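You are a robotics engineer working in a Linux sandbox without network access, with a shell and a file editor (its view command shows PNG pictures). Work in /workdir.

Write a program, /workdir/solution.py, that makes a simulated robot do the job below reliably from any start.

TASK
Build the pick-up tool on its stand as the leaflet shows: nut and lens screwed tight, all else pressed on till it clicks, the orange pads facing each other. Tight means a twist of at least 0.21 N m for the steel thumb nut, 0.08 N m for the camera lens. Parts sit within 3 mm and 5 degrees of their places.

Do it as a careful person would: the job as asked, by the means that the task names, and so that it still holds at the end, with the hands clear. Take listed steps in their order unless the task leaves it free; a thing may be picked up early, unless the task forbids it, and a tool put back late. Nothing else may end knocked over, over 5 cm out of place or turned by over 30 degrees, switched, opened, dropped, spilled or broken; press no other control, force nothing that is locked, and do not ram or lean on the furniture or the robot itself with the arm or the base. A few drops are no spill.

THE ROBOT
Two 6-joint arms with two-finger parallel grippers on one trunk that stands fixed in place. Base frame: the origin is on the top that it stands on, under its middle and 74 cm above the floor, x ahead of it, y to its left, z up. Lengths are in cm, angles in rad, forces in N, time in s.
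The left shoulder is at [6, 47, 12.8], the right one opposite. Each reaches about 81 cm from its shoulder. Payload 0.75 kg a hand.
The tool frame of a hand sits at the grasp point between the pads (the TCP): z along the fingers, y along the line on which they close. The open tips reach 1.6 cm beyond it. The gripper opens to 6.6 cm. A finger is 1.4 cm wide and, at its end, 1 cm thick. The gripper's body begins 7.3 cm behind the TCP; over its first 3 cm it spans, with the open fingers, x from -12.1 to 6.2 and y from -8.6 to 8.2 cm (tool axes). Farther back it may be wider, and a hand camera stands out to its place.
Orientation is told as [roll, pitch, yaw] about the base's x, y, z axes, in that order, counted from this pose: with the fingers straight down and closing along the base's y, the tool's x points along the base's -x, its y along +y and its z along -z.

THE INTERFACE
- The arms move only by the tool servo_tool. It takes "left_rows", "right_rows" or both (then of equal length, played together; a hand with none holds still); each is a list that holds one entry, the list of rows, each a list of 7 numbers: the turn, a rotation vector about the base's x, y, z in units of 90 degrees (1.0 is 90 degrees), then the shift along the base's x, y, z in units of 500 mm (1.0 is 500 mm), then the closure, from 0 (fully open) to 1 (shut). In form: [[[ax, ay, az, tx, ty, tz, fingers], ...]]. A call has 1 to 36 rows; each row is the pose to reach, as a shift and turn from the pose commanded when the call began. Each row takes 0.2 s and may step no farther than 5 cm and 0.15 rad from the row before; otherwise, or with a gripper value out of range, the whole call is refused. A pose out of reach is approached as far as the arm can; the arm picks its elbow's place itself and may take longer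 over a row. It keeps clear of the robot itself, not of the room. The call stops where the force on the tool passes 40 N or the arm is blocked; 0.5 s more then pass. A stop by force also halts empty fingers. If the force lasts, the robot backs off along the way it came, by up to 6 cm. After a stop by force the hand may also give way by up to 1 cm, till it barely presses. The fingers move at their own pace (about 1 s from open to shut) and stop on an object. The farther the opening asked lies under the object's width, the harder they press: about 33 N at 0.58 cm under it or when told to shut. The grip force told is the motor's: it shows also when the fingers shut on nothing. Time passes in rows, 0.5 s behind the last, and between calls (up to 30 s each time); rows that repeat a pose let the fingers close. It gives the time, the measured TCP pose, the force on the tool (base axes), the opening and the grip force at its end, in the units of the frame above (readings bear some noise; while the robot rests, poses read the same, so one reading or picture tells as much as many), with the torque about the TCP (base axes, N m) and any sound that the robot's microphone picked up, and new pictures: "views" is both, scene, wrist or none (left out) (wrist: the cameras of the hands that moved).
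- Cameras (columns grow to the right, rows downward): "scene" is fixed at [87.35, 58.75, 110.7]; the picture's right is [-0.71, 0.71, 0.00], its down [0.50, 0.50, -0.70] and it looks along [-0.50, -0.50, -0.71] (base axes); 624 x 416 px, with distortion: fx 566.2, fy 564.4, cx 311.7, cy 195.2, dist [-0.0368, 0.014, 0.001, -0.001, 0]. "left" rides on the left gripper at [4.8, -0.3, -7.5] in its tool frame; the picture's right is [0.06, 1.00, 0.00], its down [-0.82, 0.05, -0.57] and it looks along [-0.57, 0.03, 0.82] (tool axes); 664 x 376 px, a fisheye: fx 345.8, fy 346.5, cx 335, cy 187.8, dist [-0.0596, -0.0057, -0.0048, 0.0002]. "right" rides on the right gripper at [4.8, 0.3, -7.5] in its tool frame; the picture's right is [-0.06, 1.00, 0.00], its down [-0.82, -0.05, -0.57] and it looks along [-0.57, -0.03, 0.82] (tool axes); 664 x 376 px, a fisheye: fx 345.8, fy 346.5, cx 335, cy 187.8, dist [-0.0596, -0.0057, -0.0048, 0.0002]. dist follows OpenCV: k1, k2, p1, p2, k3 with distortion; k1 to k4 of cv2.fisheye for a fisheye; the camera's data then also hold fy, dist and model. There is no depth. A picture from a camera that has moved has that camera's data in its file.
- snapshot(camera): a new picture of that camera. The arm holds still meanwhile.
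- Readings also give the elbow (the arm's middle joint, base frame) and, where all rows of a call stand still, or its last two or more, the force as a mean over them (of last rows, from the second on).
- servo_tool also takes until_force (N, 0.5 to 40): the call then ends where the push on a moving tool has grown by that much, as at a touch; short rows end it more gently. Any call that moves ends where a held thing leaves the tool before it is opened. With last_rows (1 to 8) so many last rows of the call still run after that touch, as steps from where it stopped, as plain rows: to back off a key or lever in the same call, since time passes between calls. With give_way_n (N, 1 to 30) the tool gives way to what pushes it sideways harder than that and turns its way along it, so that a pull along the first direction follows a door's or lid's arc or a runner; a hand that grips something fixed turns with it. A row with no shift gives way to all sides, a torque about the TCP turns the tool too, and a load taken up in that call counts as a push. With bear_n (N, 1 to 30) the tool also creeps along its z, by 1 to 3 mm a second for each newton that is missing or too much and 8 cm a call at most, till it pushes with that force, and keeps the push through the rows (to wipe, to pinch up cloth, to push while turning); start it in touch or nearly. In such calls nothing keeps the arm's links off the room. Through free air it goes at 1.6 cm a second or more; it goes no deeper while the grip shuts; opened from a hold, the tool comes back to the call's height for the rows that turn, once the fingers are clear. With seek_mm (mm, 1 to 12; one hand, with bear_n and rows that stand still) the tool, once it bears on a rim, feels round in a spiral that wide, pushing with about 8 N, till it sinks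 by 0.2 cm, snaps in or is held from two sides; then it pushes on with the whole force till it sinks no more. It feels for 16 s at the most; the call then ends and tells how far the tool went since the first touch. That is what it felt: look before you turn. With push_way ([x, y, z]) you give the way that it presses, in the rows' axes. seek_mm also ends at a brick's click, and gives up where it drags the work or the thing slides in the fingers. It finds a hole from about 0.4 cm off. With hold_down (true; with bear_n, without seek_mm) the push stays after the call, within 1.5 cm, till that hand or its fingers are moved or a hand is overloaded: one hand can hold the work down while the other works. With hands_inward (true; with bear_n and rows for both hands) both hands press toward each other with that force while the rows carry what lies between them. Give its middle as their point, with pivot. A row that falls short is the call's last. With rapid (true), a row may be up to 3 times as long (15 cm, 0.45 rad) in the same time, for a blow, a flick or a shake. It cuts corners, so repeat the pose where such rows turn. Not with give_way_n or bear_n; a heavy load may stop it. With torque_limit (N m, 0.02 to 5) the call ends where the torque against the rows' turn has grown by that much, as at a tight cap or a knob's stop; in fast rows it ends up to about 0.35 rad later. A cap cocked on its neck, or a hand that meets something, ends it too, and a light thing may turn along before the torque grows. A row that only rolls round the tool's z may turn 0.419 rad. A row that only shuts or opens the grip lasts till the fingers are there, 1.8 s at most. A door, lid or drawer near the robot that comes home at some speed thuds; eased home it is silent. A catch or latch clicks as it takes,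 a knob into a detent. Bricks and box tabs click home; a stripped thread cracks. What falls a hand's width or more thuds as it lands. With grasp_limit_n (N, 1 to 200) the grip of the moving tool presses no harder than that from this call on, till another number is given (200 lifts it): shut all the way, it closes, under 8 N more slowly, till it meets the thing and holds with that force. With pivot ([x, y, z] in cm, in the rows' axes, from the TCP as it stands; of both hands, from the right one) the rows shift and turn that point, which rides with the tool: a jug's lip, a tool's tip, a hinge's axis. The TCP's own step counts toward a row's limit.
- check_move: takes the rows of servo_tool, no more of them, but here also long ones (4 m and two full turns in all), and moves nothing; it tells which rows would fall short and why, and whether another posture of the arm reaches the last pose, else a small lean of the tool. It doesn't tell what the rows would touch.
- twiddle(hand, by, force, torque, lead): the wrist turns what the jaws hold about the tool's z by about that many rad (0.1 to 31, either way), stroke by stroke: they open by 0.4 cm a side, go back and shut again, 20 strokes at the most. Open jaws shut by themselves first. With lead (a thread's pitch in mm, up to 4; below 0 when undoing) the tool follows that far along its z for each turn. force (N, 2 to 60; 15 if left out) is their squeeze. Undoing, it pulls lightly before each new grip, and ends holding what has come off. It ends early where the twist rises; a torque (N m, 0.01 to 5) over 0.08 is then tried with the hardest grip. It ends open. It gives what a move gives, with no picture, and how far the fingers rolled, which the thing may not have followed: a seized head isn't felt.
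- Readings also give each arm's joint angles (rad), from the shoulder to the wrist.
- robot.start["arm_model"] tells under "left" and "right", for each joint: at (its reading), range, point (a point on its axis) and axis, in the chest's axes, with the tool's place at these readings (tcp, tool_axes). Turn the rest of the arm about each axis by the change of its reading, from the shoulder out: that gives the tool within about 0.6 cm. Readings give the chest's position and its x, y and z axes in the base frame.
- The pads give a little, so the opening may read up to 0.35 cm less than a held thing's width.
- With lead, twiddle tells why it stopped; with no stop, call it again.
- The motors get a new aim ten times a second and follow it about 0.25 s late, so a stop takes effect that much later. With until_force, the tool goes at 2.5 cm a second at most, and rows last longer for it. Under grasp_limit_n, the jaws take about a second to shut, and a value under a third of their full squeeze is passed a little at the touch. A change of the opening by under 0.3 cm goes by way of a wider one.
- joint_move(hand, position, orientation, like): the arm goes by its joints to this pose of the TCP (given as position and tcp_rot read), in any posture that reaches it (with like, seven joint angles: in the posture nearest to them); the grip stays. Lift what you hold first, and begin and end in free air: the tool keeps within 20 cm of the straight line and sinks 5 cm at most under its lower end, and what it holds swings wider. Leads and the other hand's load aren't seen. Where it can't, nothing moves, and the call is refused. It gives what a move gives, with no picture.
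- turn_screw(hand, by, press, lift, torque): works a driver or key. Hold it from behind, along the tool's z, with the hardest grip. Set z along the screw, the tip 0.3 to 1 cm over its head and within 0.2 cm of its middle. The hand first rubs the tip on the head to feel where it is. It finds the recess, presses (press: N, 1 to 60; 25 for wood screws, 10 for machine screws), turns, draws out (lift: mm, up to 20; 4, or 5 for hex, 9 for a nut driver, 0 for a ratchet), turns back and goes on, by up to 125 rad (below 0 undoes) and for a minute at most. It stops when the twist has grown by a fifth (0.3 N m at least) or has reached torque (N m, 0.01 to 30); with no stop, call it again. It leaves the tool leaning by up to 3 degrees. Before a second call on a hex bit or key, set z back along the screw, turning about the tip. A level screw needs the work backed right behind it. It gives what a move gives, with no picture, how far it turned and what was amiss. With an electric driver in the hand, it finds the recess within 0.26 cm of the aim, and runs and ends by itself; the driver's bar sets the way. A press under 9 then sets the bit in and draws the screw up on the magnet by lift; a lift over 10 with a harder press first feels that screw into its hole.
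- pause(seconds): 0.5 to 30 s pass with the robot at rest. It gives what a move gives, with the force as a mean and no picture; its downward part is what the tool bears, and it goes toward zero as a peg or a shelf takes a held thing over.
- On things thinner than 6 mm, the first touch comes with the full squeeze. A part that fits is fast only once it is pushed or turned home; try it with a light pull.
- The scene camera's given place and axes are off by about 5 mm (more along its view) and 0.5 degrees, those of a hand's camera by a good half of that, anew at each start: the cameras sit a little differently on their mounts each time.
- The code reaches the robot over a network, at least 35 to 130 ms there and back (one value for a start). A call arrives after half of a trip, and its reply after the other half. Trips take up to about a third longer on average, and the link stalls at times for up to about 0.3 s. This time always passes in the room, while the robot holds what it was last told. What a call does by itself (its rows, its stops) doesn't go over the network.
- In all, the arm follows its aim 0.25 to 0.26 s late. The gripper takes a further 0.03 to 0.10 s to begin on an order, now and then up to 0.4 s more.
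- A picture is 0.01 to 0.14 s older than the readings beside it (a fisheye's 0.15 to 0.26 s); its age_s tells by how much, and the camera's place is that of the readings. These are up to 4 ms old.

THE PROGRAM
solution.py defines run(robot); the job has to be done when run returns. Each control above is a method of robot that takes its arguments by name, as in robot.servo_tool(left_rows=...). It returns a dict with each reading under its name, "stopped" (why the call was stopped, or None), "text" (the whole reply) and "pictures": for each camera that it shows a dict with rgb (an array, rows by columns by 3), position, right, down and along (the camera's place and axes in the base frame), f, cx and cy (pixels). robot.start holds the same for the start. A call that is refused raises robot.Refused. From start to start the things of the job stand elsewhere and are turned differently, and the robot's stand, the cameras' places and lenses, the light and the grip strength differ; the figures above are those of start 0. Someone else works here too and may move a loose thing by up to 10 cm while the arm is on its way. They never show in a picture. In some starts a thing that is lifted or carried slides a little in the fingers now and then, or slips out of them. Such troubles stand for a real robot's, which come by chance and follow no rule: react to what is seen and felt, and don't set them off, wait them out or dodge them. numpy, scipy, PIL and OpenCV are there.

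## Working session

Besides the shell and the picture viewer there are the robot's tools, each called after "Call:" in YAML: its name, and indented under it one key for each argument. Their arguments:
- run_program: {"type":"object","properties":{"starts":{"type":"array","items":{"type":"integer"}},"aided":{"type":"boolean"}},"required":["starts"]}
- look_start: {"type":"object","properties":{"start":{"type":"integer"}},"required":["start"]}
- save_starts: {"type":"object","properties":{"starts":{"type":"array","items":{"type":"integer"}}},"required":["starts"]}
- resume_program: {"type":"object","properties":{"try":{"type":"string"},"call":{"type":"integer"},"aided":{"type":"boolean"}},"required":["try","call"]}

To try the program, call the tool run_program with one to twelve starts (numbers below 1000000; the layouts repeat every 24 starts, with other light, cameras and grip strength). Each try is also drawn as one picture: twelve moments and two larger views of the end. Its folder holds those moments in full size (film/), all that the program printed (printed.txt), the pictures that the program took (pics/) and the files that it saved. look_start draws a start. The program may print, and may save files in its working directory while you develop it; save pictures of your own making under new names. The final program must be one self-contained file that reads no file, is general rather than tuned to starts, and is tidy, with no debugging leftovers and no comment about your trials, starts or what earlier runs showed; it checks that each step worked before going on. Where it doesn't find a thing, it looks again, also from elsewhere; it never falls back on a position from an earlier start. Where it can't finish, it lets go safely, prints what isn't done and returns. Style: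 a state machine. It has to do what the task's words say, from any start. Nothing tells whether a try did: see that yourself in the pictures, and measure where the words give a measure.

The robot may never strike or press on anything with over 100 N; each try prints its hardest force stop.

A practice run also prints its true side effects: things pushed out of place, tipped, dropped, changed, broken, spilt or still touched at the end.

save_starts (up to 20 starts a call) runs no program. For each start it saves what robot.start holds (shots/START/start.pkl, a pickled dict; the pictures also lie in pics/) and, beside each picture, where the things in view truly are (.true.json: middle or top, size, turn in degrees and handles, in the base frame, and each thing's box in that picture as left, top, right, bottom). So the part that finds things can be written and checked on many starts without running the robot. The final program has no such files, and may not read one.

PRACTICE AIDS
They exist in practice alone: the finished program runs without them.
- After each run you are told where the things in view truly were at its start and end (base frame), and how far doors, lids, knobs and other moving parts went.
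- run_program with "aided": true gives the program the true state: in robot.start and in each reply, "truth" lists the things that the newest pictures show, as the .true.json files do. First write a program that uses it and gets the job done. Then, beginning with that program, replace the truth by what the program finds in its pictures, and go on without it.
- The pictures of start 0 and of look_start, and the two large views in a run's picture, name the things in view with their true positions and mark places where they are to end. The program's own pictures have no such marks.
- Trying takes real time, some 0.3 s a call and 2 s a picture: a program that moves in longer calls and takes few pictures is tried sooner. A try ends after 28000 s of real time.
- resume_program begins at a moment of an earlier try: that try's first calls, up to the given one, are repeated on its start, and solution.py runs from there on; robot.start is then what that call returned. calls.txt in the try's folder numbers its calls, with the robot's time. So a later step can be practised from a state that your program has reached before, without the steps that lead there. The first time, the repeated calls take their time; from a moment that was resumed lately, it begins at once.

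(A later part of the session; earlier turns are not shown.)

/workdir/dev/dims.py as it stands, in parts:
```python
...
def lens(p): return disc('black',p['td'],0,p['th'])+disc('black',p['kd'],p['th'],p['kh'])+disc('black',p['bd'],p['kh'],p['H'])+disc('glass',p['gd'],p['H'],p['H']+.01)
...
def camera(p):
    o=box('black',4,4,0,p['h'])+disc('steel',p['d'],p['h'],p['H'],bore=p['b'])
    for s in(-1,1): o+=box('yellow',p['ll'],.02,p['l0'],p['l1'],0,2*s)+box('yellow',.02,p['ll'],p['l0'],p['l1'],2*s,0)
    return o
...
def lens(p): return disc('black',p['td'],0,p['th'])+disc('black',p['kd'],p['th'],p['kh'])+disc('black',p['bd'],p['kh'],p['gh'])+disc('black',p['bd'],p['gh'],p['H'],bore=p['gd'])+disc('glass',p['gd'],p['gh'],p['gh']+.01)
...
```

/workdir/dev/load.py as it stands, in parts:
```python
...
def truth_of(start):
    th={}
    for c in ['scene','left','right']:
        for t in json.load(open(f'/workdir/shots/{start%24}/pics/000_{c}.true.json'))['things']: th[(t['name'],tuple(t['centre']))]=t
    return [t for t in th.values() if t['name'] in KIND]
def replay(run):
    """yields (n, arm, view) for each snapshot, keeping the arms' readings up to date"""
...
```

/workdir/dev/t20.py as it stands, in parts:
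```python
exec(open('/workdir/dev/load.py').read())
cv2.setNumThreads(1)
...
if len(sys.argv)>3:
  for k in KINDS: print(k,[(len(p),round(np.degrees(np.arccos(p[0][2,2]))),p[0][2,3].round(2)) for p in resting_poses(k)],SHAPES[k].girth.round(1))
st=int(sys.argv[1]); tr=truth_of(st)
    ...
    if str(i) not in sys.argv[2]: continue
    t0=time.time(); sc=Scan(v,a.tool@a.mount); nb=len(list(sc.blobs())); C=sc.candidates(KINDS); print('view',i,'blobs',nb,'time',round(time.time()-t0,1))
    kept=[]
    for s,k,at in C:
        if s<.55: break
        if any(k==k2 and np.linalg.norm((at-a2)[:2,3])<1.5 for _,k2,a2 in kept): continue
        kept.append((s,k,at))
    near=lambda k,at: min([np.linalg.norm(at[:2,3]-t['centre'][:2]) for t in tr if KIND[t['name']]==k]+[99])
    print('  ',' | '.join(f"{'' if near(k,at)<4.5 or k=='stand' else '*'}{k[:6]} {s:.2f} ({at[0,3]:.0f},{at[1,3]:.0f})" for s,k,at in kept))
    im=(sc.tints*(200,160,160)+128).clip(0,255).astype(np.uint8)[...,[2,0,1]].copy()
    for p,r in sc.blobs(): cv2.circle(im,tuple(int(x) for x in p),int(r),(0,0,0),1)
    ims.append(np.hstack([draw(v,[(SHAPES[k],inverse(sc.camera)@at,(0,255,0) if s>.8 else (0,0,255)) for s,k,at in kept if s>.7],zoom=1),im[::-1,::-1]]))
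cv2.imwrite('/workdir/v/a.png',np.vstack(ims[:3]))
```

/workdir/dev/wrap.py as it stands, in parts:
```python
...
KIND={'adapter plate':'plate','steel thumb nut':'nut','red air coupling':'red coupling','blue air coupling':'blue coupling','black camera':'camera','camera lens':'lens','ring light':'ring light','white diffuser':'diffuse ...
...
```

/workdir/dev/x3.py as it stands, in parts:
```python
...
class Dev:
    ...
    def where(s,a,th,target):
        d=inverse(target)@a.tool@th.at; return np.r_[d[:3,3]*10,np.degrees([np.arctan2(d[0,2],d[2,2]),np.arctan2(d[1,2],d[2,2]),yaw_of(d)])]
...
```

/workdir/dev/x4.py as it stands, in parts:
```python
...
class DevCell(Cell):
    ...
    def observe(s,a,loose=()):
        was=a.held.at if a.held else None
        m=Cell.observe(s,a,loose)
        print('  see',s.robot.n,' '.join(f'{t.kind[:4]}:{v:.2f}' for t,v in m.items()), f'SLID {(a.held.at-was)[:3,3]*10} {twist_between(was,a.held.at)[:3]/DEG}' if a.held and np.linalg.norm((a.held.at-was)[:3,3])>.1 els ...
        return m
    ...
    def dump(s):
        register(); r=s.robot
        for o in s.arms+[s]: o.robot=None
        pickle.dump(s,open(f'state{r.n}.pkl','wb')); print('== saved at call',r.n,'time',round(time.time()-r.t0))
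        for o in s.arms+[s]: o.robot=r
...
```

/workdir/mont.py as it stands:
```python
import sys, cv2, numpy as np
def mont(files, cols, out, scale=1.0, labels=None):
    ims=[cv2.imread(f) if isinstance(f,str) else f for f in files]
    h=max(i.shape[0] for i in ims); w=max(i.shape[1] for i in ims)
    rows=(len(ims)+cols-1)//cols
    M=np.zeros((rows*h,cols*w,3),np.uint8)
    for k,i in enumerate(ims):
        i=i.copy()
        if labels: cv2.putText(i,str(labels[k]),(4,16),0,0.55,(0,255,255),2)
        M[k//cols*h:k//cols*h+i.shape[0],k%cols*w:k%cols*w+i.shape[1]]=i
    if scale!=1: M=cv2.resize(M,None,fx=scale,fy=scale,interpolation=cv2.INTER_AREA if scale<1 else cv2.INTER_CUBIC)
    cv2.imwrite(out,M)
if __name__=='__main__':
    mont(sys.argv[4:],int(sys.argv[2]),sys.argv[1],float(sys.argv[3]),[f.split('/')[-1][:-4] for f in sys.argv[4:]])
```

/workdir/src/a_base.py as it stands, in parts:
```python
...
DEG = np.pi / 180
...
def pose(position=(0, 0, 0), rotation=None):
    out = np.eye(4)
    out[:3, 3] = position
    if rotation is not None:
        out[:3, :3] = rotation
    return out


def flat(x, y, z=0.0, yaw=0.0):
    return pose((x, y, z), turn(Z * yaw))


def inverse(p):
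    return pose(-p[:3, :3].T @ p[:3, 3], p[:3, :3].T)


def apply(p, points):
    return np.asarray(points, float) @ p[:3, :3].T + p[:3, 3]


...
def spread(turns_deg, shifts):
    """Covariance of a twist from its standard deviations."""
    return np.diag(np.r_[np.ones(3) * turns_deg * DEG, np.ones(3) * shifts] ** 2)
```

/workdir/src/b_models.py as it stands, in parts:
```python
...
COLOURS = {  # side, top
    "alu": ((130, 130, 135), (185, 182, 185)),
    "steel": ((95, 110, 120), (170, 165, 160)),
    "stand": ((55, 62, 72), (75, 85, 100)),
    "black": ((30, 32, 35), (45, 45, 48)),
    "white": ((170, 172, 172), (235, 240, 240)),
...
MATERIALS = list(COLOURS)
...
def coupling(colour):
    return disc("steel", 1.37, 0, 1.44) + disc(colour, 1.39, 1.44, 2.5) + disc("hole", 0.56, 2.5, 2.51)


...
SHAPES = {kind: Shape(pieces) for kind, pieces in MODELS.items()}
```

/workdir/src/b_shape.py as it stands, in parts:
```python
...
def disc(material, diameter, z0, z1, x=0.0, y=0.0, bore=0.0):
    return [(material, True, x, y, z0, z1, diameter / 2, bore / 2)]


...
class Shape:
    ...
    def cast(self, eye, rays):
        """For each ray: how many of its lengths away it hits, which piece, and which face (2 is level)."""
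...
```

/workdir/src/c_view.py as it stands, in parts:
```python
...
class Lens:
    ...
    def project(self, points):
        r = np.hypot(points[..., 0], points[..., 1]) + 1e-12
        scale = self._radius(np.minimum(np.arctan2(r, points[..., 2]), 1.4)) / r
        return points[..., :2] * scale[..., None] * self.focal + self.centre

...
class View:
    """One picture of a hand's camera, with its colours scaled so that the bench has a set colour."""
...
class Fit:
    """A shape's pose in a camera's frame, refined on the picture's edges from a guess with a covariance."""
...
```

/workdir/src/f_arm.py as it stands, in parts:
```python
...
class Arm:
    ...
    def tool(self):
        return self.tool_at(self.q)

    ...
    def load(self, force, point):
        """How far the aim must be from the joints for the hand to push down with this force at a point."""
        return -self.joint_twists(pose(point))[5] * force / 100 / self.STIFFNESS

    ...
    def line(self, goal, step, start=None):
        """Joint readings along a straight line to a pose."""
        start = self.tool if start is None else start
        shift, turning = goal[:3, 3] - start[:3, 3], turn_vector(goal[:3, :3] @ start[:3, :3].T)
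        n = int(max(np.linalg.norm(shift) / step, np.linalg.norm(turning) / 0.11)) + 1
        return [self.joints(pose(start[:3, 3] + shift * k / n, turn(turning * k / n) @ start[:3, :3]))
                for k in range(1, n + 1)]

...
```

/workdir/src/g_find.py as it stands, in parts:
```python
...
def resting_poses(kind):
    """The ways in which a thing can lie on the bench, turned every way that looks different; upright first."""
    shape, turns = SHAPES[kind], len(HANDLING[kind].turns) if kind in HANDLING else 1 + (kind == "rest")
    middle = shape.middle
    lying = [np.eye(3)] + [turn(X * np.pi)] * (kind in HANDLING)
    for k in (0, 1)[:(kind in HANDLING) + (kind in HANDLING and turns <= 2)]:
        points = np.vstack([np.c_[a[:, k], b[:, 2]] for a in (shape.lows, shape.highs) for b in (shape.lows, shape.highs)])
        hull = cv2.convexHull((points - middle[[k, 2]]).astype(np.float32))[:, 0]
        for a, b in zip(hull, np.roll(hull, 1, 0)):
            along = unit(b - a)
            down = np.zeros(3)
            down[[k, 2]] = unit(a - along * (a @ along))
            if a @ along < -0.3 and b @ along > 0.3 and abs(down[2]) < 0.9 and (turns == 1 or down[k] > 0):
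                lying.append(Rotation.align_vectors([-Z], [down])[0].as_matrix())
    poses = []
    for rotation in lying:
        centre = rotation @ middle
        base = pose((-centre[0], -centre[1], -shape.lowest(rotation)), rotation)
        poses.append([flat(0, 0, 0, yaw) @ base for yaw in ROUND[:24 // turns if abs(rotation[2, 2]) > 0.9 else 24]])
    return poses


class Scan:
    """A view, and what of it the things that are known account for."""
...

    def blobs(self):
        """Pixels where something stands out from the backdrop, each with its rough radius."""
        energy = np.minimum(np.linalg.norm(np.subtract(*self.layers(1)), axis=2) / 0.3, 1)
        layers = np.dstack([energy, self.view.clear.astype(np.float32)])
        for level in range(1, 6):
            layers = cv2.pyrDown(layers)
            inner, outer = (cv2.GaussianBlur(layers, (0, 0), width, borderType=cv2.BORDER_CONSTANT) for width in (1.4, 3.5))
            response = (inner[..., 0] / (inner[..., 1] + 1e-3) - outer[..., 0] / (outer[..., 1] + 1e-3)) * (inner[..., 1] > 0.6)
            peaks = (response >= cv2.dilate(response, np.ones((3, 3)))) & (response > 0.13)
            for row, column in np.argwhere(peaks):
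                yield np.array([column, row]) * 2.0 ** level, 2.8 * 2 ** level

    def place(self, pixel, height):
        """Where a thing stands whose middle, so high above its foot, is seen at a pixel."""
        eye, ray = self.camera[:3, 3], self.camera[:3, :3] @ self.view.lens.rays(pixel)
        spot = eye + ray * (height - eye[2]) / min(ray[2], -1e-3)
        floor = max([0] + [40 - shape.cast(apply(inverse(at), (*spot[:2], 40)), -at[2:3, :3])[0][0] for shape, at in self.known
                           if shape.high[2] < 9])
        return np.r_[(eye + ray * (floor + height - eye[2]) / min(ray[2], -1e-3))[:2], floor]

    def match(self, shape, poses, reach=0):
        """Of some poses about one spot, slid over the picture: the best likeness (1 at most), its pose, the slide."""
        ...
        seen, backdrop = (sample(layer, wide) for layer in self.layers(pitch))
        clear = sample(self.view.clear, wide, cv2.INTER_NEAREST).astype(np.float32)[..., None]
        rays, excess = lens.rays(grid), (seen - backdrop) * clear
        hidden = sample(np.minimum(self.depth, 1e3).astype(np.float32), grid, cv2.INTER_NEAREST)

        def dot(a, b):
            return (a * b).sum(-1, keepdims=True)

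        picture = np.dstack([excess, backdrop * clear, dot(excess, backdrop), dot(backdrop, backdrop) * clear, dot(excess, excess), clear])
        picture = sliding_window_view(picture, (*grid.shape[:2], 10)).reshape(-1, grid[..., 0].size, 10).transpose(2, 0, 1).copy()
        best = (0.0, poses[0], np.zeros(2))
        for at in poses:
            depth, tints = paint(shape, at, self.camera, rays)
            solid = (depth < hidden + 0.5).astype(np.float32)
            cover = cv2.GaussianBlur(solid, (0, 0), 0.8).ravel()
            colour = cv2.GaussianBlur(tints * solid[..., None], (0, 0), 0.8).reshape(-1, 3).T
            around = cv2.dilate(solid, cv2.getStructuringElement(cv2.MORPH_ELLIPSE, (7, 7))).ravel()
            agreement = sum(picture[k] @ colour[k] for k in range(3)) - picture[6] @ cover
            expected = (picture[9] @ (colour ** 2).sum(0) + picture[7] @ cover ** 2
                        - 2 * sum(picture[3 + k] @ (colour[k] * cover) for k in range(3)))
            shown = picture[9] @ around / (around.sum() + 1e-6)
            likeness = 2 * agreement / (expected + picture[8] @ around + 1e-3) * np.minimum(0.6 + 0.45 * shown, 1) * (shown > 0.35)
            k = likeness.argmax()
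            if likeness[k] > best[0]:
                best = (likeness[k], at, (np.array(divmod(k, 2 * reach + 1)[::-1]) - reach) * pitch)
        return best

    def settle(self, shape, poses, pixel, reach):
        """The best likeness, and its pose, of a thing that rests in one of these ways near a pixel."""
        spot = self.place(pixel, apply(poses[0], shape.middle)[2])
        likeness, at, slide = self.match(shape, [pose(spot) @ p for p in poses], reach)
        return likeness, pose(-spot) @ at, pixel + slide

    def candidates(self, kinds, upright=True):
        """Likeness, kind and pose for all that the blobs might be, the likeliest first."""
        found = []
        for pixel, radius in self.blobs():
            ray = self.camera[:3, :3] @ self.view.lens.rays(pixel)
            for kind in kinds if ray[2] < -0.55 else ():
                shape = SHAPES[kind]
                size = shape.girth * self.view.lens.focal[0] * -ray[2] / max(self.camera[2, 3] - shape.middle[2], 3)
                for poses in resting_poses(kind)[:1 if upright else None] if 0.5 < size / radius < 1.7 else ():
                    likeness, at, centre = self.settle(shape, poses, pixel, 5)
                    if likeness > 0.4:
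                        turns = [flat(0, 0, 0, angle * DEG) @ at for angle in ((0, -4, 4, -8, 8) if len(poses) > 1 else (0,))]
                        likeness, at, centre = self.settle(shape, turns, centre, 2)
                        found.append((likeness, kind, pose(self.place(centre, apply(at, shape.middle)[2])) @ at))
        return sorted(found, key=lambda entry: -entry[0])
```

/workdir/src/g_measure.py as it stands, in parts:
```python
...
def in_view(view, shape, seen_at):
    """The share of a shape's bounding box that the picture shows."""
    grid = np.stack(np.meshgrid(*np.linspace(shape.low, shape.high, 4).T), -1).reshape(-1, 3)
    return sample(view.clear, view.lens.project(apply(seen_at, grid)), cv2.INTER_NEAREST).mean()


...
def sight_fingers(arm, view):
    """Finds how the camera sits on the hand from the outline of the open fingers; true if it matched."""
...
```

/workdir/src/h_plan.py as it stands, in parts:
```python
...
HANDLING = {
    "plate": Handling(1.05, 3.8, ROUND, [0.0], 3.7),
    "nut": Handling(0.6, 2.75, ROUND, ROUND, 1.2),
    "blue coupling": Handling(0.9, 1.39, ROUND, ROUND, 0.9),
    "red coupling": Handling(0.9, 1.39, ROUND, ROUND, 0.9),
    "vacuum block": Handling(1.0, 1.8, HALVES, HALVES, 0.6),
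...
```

View /workdir/v/a.png

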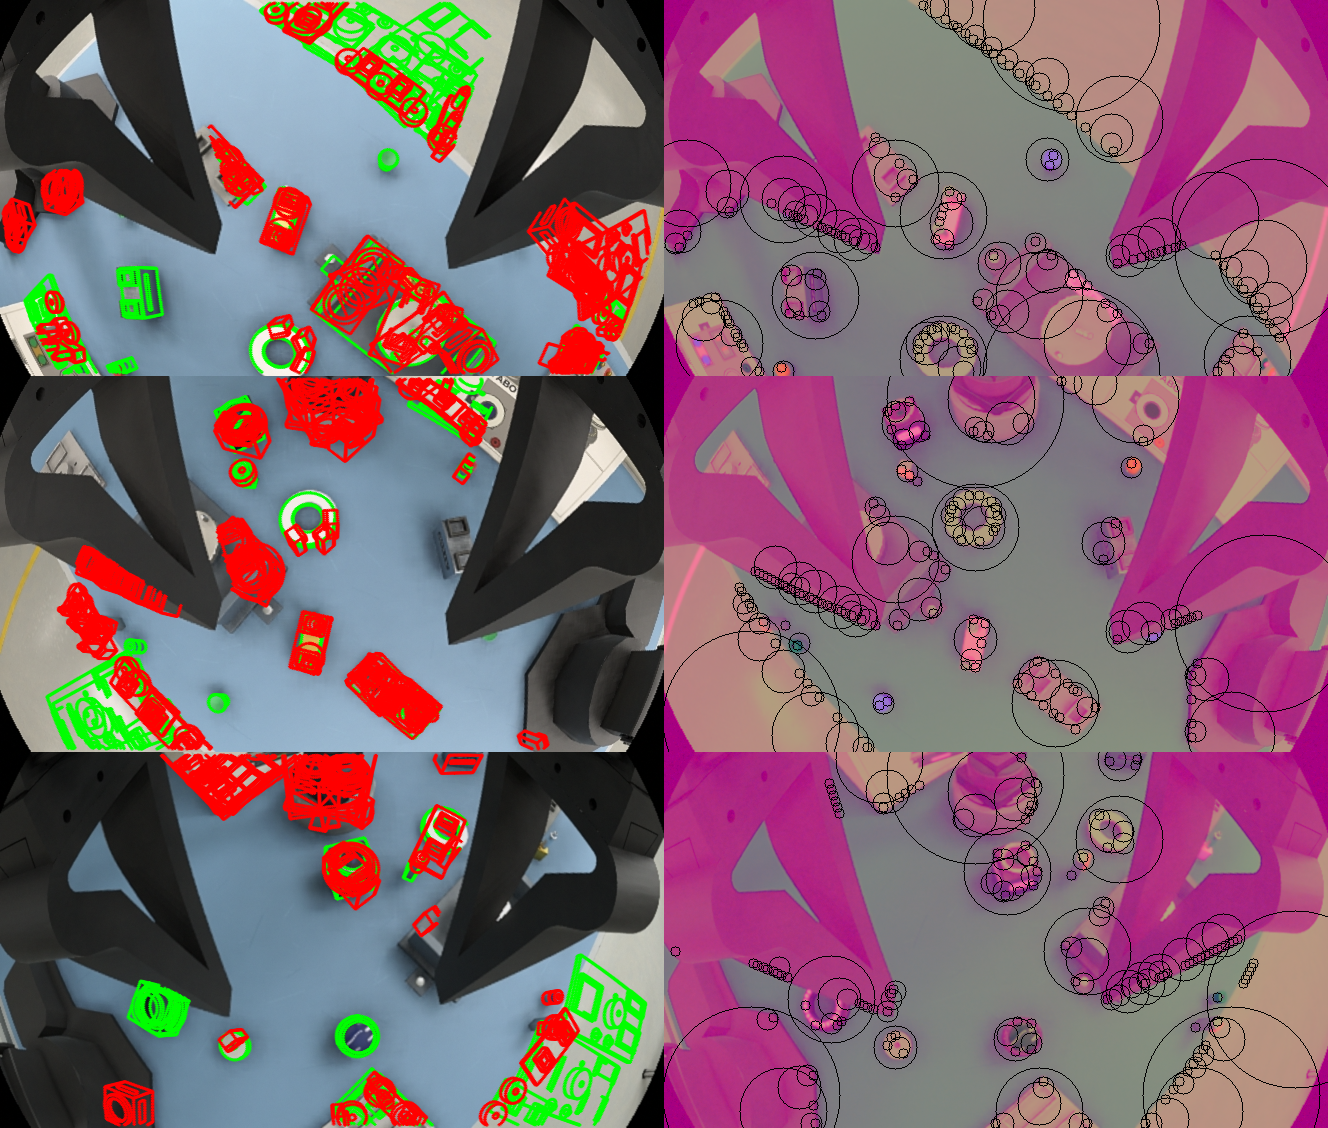

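```bash
cd /workdir && python3 - <<'EOF'
p='/workdir/src/b_models.py'; s=open(p).read()
s=s.replace('disc("steel", 1.37, 0, 1.44)','disc("steel", 1.39, 0, 1.44)')
open(p,'w').write(s)
p='/workdir/src/g_find.py'; s=open(p).read()
s=s.replace("hull = cv2.convexHull((points - middle[[k, 2]]).astype(np.float32))[:, 0]","hull = cv2.approxPolyDP(cv2.convexHull((points - middle[[k, 2]]).astype(np.float32)), 0.04, True)[:, 0]")
s=s.replace("a @ along < -0.3 and b @ along > 0.3","a @ along < -0.12 and b @ along > 0.12")
a=s.index("    def blobs("); b=s.index("    def place(")
s=s[:a]+'''    def blobs(self):
        """Pixels where something stands out from the backdrop on all sides, each with its rough radius."""
        energy = np.clip(np.linalg.norm(np.subtract(*self.layers(1)), axis=2) / 0.3 - 0.3, 0, 1)
        layers = np.dstack([energy, self.view.clear.astype(np.float32)])
        for level in range(1, 6):
            layers = cv2.pyrDown(layers)
            smooth = cv2.GaussianBlur(layers, (0, 0), 2.2, borderType=cv2.BORDER_CONSTANT)
            energy = (smooth[..., 0] + 0.02) / (smooth[..., 1] + 0.05)
            xx, xy, yy = (cv2.Sobel(energy, -1, 2 - k, k) / 4 for k in range(3))
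            response = (-(xx + yy) / 2 - np.hypot((xx - yy) / 2, xy)) * (smooth[..., 1] > 0.5)
            for row, column in np.argwhere((response >= cv2.dilate(response, np.ones((5, 5)))) & (response > 0.015)):
                yield np.array([column, row]) * 2.0 ** level, 3.3 * 2 ** level

'''+s[b:]
s=s.replace("dot(excess, excess), clear])","dot(excess, excess), clear,\n                             clear * np.clip(2 - dot(excess, excess) / 0.04, 0, 1)])")
s=s.replace("(*grid.shape[:2], 10)).reshape(-1, grid[..., 0].size, 10)","(*grid.shape[:2], 11)).reshape(-1, grid[..., 0].size, 11)")
s=s.replace("""            likeness = 2 * agreement / (expected + picture[8] @ around + 1e-3) * np.minimum(0.6 + 0.45 * shown, 1) * (shown > 0.35)
""","""            border = around * (cover < 0.02)
            clean = picture[10] @ border / (picture[9] @ border + 0.05 * border.sum() + 1e-6)
            likeness = (2 * agreement / (expected + picture[8] @ around + 1e-3)
                        * np.clip(2.5 * shown - 0.9, 0, 1) * np.minimum(0.5 + 0.7 * clean, 1))
""")
a=s.index("                    likeness, at, centre = self.settle(shape, poses, pixel, 5)"); b=s.index("        return sorted(found")
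s=s[:a]+'''                    likeness, at, centre = self.settle(shape, poses[::3], pixel, 5)
                    for step in (15 * DEG, 5 * DEG)[:1 + (len(poses) > 1)]:
                        if likeness > 0.45:
                            turns = [flat(0, 0, 0, k * step) @ at for k in (0, -1, 1)[:len(poses)]]
                            likeness, at, centre = self.settle(shape, turns, centre, 2)
                    if likeness > 0.55:
                        found.append((likeness, kind, pose(self.place(centre, apply(at, shape.middle)[2])) @ at))
'''+s[b:]
open(p,'w').write(s)
p='/workdir/dev/t20.py'; s=open(p).read()
s=s.replace("t0=time.time(); sc=","sight_fingers(a,v); rgb=v.rgb; v=View({'rgb':rgb},a.lens,a.mount,a.opening); v.rgb=rgb; t0=time.time(); sc=")
s=s.replace("if s<.55: break","if s<.62: break").replace("if any(k==k2 and np.linalg.norm((at-a2)[:2,3])<1.5 for _,k2,a2 in kept)","if any(np.linalg.norm((at-a2)[:2,3])<.8*max(SHAPES[k].girth,SHAPES[k2].girth)+.5 for _,k2,a2 in kept)")
s=s.replace("f\"{'' if near(k,at)<4.5 or k=='stand' else '*'}{k[:6]} {s:.2f} ({at[0,3]:.0f},{at[1,3]:.0f})\"","f\"{'' if near(k,at)<5.5 or k=='stand' else '*'}{k[:4]} {s:.2f}\"").replace("' | '.join","' '.join")
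s=s.replace("[(len(p),round(np.degrees(np.arccos(p[0][2,2]))),p[0][2,3].round(2)) for p in resting_poses(k)],SHAPES[k].girth.round(1))","[round(np.degrees(np.arccos(p[0][2,2]))) for p in resting_poses(k)],end='; ')")
s=s.replace("if s>.7]","if s>.62]").replace("if s>.8 else","if s>.75 else")
open(p,'w').write(s)
EOF
export OMP_NUM_THREADS=1; python3 dev/t20.py 0 034 1; for s in 3 13; do python3 dev/t20.py $s 01234567 | paste - - ; done
```

```text
plate [0, 180, 90, 90, 90, 90]; nut [0, 180, 90, 51]; blue coupling [0, 180, 90]; red coupling [0, 180, 90]; vacuum block [0, 180, 90, 90]; gripper body [0, 180, 90, 90]; camera [0, 180, 90]; lens [0, 180, 100, 50, 90]; cup [0, 180, 83]; finger [0, 180, 90, 84, 90, 90]; ring light [0, 180, 90]; diffuser [0, 180, 90]; stand [0]; rest [0]; view 0 blobs 55 time 3.7
   cup 0.97 stan 0.95 vacu 0.94 red  0.94 *grip 0.89 diff 0.88 *rest 0.87 grip 0.85 *rest 0.84 *plat 0.73 *grip 0.72 *nut 0.72 *nut 0.64 *nut 0.64 *nut 0.63
view 3 blobs 56 time 3.6
   cup 0.96 vacu 0.96 fing 0.94 came 0.93 red  0.93 diff 0.93 rest 0.89 blue 0.86 stan 0.76 fing 0.74 *plat 0.74 *fing 0.71 *nut 0.68 *fing 0.68 grip 0.65 *nut 0.64 *grip 0.63 *vacu 0.63
view 4 blobs 56 time 3.8
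   nut 0.96 *rest 0.92 came 0.90 fing 0.88 diff 0.87 ring 0.85 lens 0.82 *plat 0.81 *grip 0.78 blue 0.78 stan 0.72 *rest 0.70 fing 0.69 *rest 0.69 *came 0.68 *fing 0.66 fing 0.66 *grip 0.63 *fing 0.63 *grip 0.62
view 0 blobs 59 time 3.7	   vacu 0.94 came 0.93 ring 0.92 blue 0.90 *rest 0.89 fing 0.89 lens 0.87 nut 0.86 *rest 0.86 *nut 0.76 *fing 0.72 *fing 0.72 *came 0.71 *fing 0.71 *fing 0.68 *fing 0.68 *vacu 0.65 *fing 0.63 *nut 0.63
view 1 blobs 51 time 4.2	   plat 0.95 red  0.95 vacu 0.92 diff 0.92 ring 0.90 lens 0.88 *rest 0.84 fing 0.83 *nut 0.80 blue 0.79 *fing 0.77 *fing 0.73 stan 0.71 *fing 0.71 *fing 0.69 *fing 0.68
view 2 blobs 40 time 3.6	   red  0.94 came 0.93 ring 0.92 plat 0.91 diff 0.90 *came 0.82 *came 0.78 *rest 0.77 *fing 0.71 *fing 0.70 *plat 0.69 *fing 0.63
view 3 blobs 42 time 3.2	   red  0.94 ring 0.93 *rest 0.86 *grip 0.84 blue 0.83 stan 0.81 *nut 0.79 *plat 0.78 stan 0.75 *fing 0.70 *grip 0.64
view 4 blobs 39 time 2.5	   cup 0.98 fing 0.95 stan 0.94 rest 0.88 *plat 0.76 stan 0.75 *fing 0.74 fing 0.73 cup 0.70 *fing 0.67 *rest 0.67 *came 0.65 *fing 0.64 *fing 0.63 *grip 0.62
view 5 blobs 32 time 2.6	   cup 0.96 fing 0.92 *plat 0.88 *nut 0.85 rest 0.84 grip 0.83 *red  0.82 *plat 0.82 fing 0.78 grip 0.75 *came 0.74 *rest 0.72 *vacu 0.72 *nut 0.69 *rest 0.68 fing 0.67 *grip 0.66
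view 6 blobs 49 time 3.4	   cup 0.96 cup 0.96 red  0.93 fing 0.91 lens 0.88 *fing 0.87 rest 0.86 grip 0.82 *red  0.82 *plat 0.78 fing 0.76 *fing 0.76 *fing 0.74 *nut 0.69 *fing 0.68 *fing 0.67 *fing 0.63 *grip 0.63 *came 0.62
view 7 blobs 38 time 2.3	   cup 0.96 red  0.94 vacu 0.94 came 0.91 nut 0.91 cup 0.90 stan 0.88 lens 0.86 *plat 0.85 *plat 0.77 *rest 0.73 *fing 0.72 *fing 0.69 *fing 0.66 *nut 0.62
view 0 blobs 42 time 3.2	   red  0.96 vacu 0.95 cup 0.93 stan 0.92 cup 0.92 blue 0.90 *rest 0.79 *fing 0.79 *plat 0.76 *grip 0.74 *fing 0.73 *vacu 0.70 *nut 0.67 *came 0.67 *fing 0.66 *grip 0.62
view 1 blobs 50 time 3.4	   vacu 0.96 cup 0.95 cup 0.95 fing 0.93 rest 0.86 blue 0.85 stan 0.83 *fing 0.75 *fing 0.70 *nut 0.67 *vacu 0.62 *came 0.62
view 2 blobs 34 time 2.4	   cup 0.96 red  0.95 fing 0.94 cup 0.94 vacu 0.87 rest 0.84 blue 0.83 *came 0.82 *plat 0.78 *came 0.78 *grip 0.76 *fing 0.76 fing 0.67
view 3 blobs 49 time 3.3	   vacu 0.97 red  0.97 ring 0.93 stan 0.93 blue 0.89 rest 0.87 nut 0.84 *plat 0.72 *nut 0.71 stan 0.71 *came 0.69 *nut 0.68 *fing 0.66 *fing 0.62
view 4 blobs 57 time 3.9	   came 0.94 plat 0.93 ring 0.92 grip 0.85 *plat 0.85 *rest 0.80 *nut 0.80 stan 0.79 *came 0.75 *fing 0.73 *nut 0.68 *grip 0.68 *grip 0.66 *nut 0.65 *came 0.62
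view 5 blobs 38 time 2.8	   plat 0.91 lens 0.89 *rest 0.86 diff 0.86 *came 0.85 ring 0.85 *nut 0.80 stan 0.75 *plat 0.74 *rest 0.73 *fing 0.69 *grip 0.69 *fing 0.69 *fing 0.68 *fing 0.66 *rest 0.65
view 6 blobs 49 time 3.3	   plat 0.93 came 0.88 lens 0.87 diff 0.87 *rest 0.84 blue 0.82 *rest 0.82 *rest 0.76 *plat 0.74 *fing 0.70 *nut 0.69 *fing 0.68 *came 0.62
view 7 blobs 44 time 3.2	   red  0.95 ring 0.94 plat 0.92 diff 0.89 *rest 0.83 blue 0.82 stan 0.81 cup 0.77 *rest 0.76 *fing 0.74 *rest 0.72 *grip 0.71 *nut 0.68 *grip 0.66 *came 0.66 *fing 0.63
```

View /workdir/v/a.png

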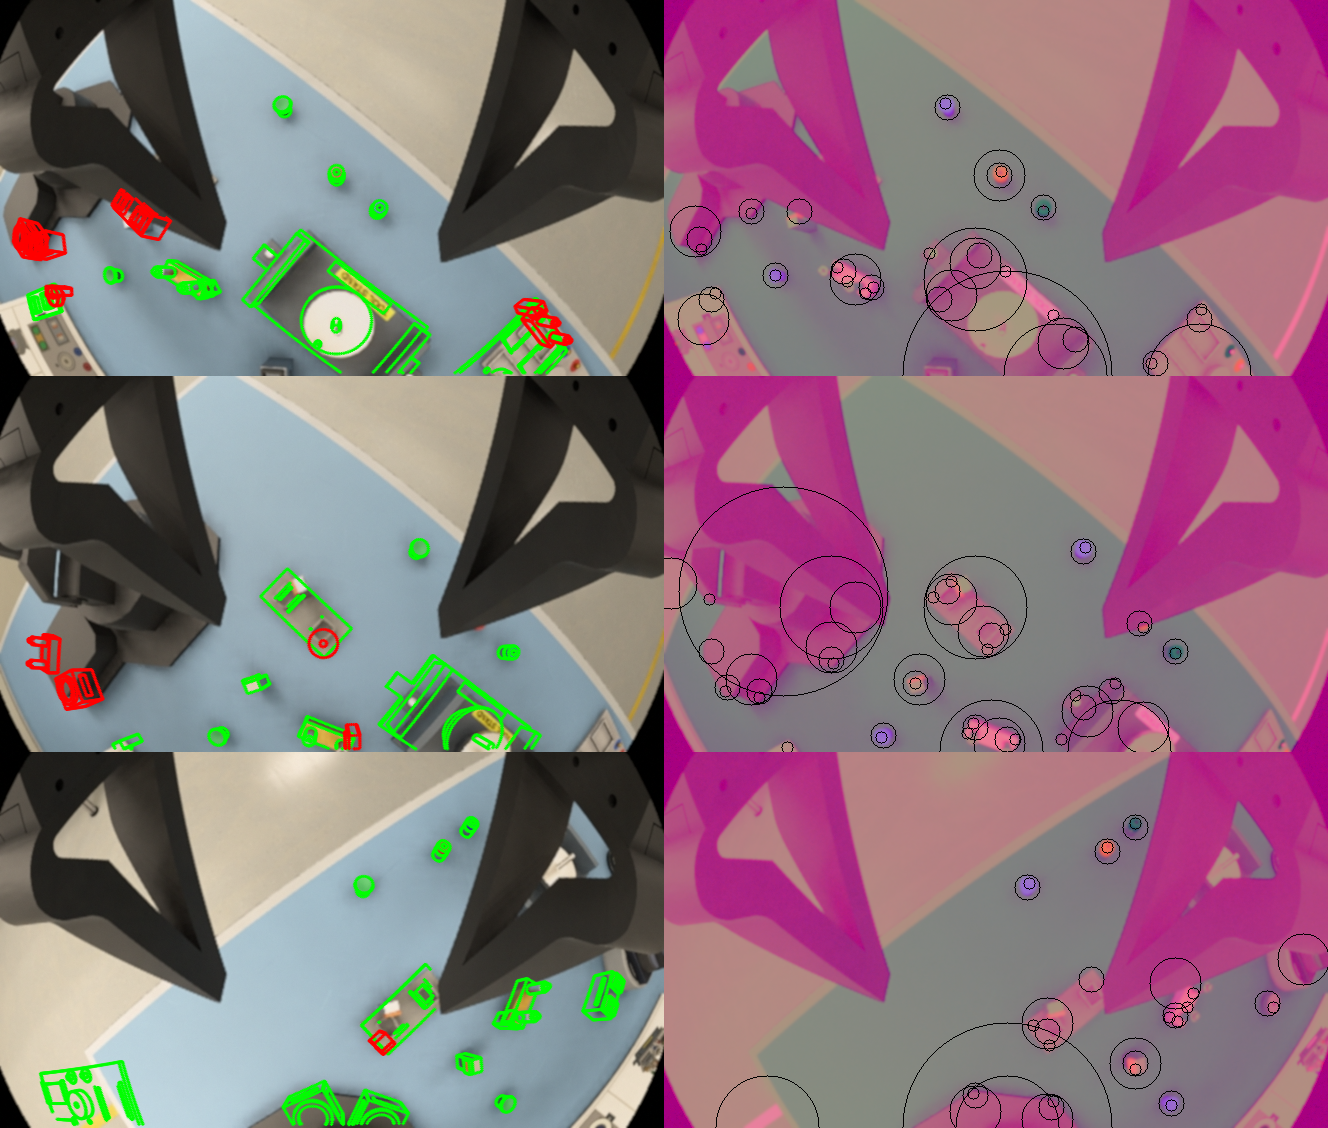

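```bash
cd /workdir && cat > dev/truths.py <<'EOF'
EXTRA={0:[('nut',14.1,-26.6),('ring light',5.6,-30.5)],13:[('nut',-1.6,8.3)]}
def truth_xy(st):
    L=[(KIND[t['name']],*t['centre'][:2]) for t in truth_of(st)]
    return L+[e for e in EXTRA.get(st%24,[]) if not any(l[0]==e[0] and abs(l[1]-e[1])<.5 for l in L)]
def views_of(run):
    B,arms,g=replay(run); done=set()
    for n,a,v in g:
        if a.side not in done and sight_fingers(a,v):
            done.add(a.side); rgb=v.rgb; v=View({'rgb':rgb},a.lens,a.mount,a.opening); v.rgb=rgb
        yield n,a,v
EOF
cat > dev/t21.py <<'EOF'
exec(open('/workdir/dev/load.py').read()); exec(open('/workdir/dev/truths.py').read())
cv2.setNumThreads(1)
KINDS=list(HANDLING)+['stand','rest']; out=[]; cols=[]
for st in map(int,sys.argv[2:]):
  tr=truth_xy(st); print(st,len(tr))
  for n,a,v in views_of(f'035_start{st}'):
    sc=Scan(v,a.tool@a.mount); kept=[]
    for s,k,at in sc.candidates(KINDS):
        if s<.68: break
        if any(np.linalg.norm((at-a2)[:2,3])<.8*max(SHAPES[k].girth,SHAPES[k2].girth)+.5 for _,k2,a2 in kept): continue
        kept.append((s,k,at)); sh=SHAPES[k]
        f=Fit(v,sh,inverse(sc.camera)@at,spread([1.5,1.5,8],[.5,.5,.6]),on_table=True)
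        d=min([np.hypot(at[0,3]-x,at[1,3]-y) for kk,x,y in tr if kk==k]+[99]) if k!='stand' else np.hypot(at[0,3]-(22 if st in(0,13) else 12),at[1,3])-3
        s2=sc.match(sh,[sc.camera@f.seen_at])[0]; iv=in_view(v,sh,f.seen_at)
        out.append((k,d<5.5,s,s2,f.support,iv,st,n,at[:2,3]))
        if d<5.5 and s2>.8 and f.support>.5 and iv>.9:
            px=a.lens.project(apply(f.seen_at,sh.corners)); lo=px.min(0).clip(0).astype(int); hi=px.max(0).astype(int); w=np.s_[lo[1]:hi[1],lo[0]:hi[0]]
            R=a.lens.grid_rays[w]; reach,piece,face=sh.cast(inverse(f.seen_at)[:3,3],R.reshape(-1,3)@f.seen_at[:3,:3])
            lab=np.where(np.isfinite(reach),sh.material[piece]*2+(face==2),-1).reshape(R.shape[:2])
            for l in np.unique(lab[lab>=0]):
                m=cv2.erode(((lab==l)&(v.clear[w]>0)).astype(np.uint8),np.ones((3,3)))>0
                if m.sum()>3: cols.append((k,MATERIALS[l//2],l%2,v.image[w][m].mean(0)))
pickle.dump((out,cols),open(f'/workdir/v/det{sys.argv[1]}.pkl','wb'))
EOF
cat > dev/t22.py <<'EOF'
exec(open('/workdir/dev/load.py').read())
O=[];Cc=[]
for i in 'ab': o,c=pickle.load(open(f'/workdir/v/det{i}.pkl','rb')); O+=o; Cc+=c
K=list(HANDLING)+['stand','rest']; im=np.full((900,1500,3),255,np.uint8)
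for i,k in enumerate(K):
    x0,y0=i%5*300,i//5*300; cv2.rectangle(im,(x0,y0),(x0+299,y0+299),(0,0,0)); cv2.putText(im,k,(x0+5,y0+14),0,.5,(0,0,0))
    for t in (.7,.8,.9): cv2.line(im,(int(x0+(t-.6)*750),y0+20),(int(x0+(t-.6)*750),y0+299),(220,220,220))
    for t in (.25,.5,.75): cv2.line(im,(x0,int(y0+300-t*300)),(x0+299,int(y0+300-t*300)),(220,220,220))
    for o in O:
        if o[0]==k: cv2.circle(im,(int(x0+(max(o[3],.6)-.6)*750),int(y0+300-o[4]*300)),4,(0,160,0) if o[1] else (0,0,255),-1 if o[5]>.9 else 1)
cv2.imwrite('/workdir/v/a.png',im)
if len(sys.argv)>1:
  for key in sorted({c[:3] for c in Cc},key=lambda c:(c[1],c[2],c[0])):
    v=np.array([c[3] for c in Cc if c[:3]==key])
    if len(v)>3: print(key[1],'top' if key[2] else 'side',key[0],len(v),np.median(v,0).astype(int),'sd',v.mean(1).std().round(),'model',COLOURS[key[1]][key[2]])
EOF
export OMP_NUM_THREADS=1; (python3 dev/t21.py a 0 3 4 & python3 dev/t21.py b 8 9 13; wait); python3 dev/t22.py 1
```

```text
0 15
3 15
4 15
8 15
9 15
13 15
alu side plate 6 [81 81 80] sd 16.0 model (130, 130, 135)
alu top plate 6 [167 169 172] sd 14.0 model (185, 182, 185)
alu top rest 10 [119 122 123] sd 4.0 model (185, 182, 185)
black side camera 8 [32 40 46] sd 16.0 model (30, 32, 35)
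black side lens 6 [29 33 37] sd 3.0 model (30, 32, 35)
black side ring light 17 [23 29 36] sd 8.0 model (30, 32, 35)
black top camera 13 [56 59 63] sd 14.0 model (45, 45, 48)
black top lens 5 [59 64 69] sd 9.0 model (45, 45, 48)
black top ring light 17 [51 54 53] sd 9.0 model (45, 45, 48)
blue side blue coupling 12 [ 33  63 124] sd 9.0 model (35, 70, 160)
blue top blue coupling 15 [ 74 116 195] sd 12.0 model (55, 100, 195)
blue top plate 6 [ 64  93 157] sd 3.0 model (55, 100, 195)
brass side plate 6 [72 44 27] sd 6.0 model (120, 105, 35)
brass side vacuum block 15 [65 68 49] sd 4.0 model (120, 105, 35)
brass top plate 6 [176 153  80] sd 15.0 model (190, 150, 55)
brass top vacuum block 18 [159 138  74] sd 26.0 model (190, 150, 55)
glass top lens 9 [ 71  78 118] sd 12.0 model (45, 45, 95)
green side cup 29 [33 79 51] sd 10.0 model (40, 120, 55)
green top cup 36 [ 70 150  95] sd 10.0 model (70, 160, 85)
hole top blue coupling 9 [55 64 89] sd 7.0 model (40, 40, 42)
hole top nut 13 [61 59 54] sd 14.0 model (40, 40, 42)
hole top plate 6 [43 42 42] sd 6.0 model (40, 40, 42)
hole top red coupling 7 [88 56 57] sd 9.0 model (40, 40, 42)
orange side finger 16 [138  77  43] sd 10.0 model (215, 100, 35)
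orange top finger 15 [177 123  78] sd 7.0 model (220, 110, 45)
red side red coupling 19 [103  38  41] sd 5.0 model (150, 40, 40)
red top plate 6 [154  62  59] sd 5.0 model (190, 60, 55)
red top red coupling 18 [173  76  77] sd 13.0 model (190, 60, 55)
slate side gripper body 11 [53 68 87] sd 7.0 model (75, 90, 110)
slate top gripper body 11 [124 134 145] sd 36.0 model (140, 140, 155)
socket side gripper body 9 [30 31 32] sd 6.0 model (45, 43, 42)
socket top gripper body 9 [68 71 73] sd 8.0 model (70, 66, 64)
steel side blue coupling 13 [ 62  86 110] sd 9.0 model (95, 110, 120)
steel side camera 6 [49 50 48] sd 8.0 model (95, 110, 120)
steel side finger 21 [58 74 90] sd 8.0 model (95, 110, 120)
steel side nut 9 [61 75 87] sd 9.0 model (95, 110, 120)
steel side red coupling 20 [ 66  84 105] sd 7.0 model (95, 110, 120)
steel side vacuum block 18 [93 97 96] sd 12.0 model (95, 110, 120)
steel top camera 13 [178 184 184] sd 34.0 model (170, 165, 160)
steel top finger 22 [181 183 181] sd 44.0 model (170, 165, 160)
steel top nut 16 [187 187 186] sd 31.0 model (170, 165, 160)
steel top vacuum block 14 [153 165 174] sd 29.0 model (170, 165, 160)
white side diffuser 12 [129 138 145] sd 22.0 model (170, 172, 172)
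white top diffuser 16 [203 214 230] sd 14.0 model (235, 240, 240)
yellow side camera 6 [126 122  34] sd 8.0 model (175, 165, 45)
yellow top ring light 16 [138 140  99] sd 7.0 model (205, 195, 70)
```

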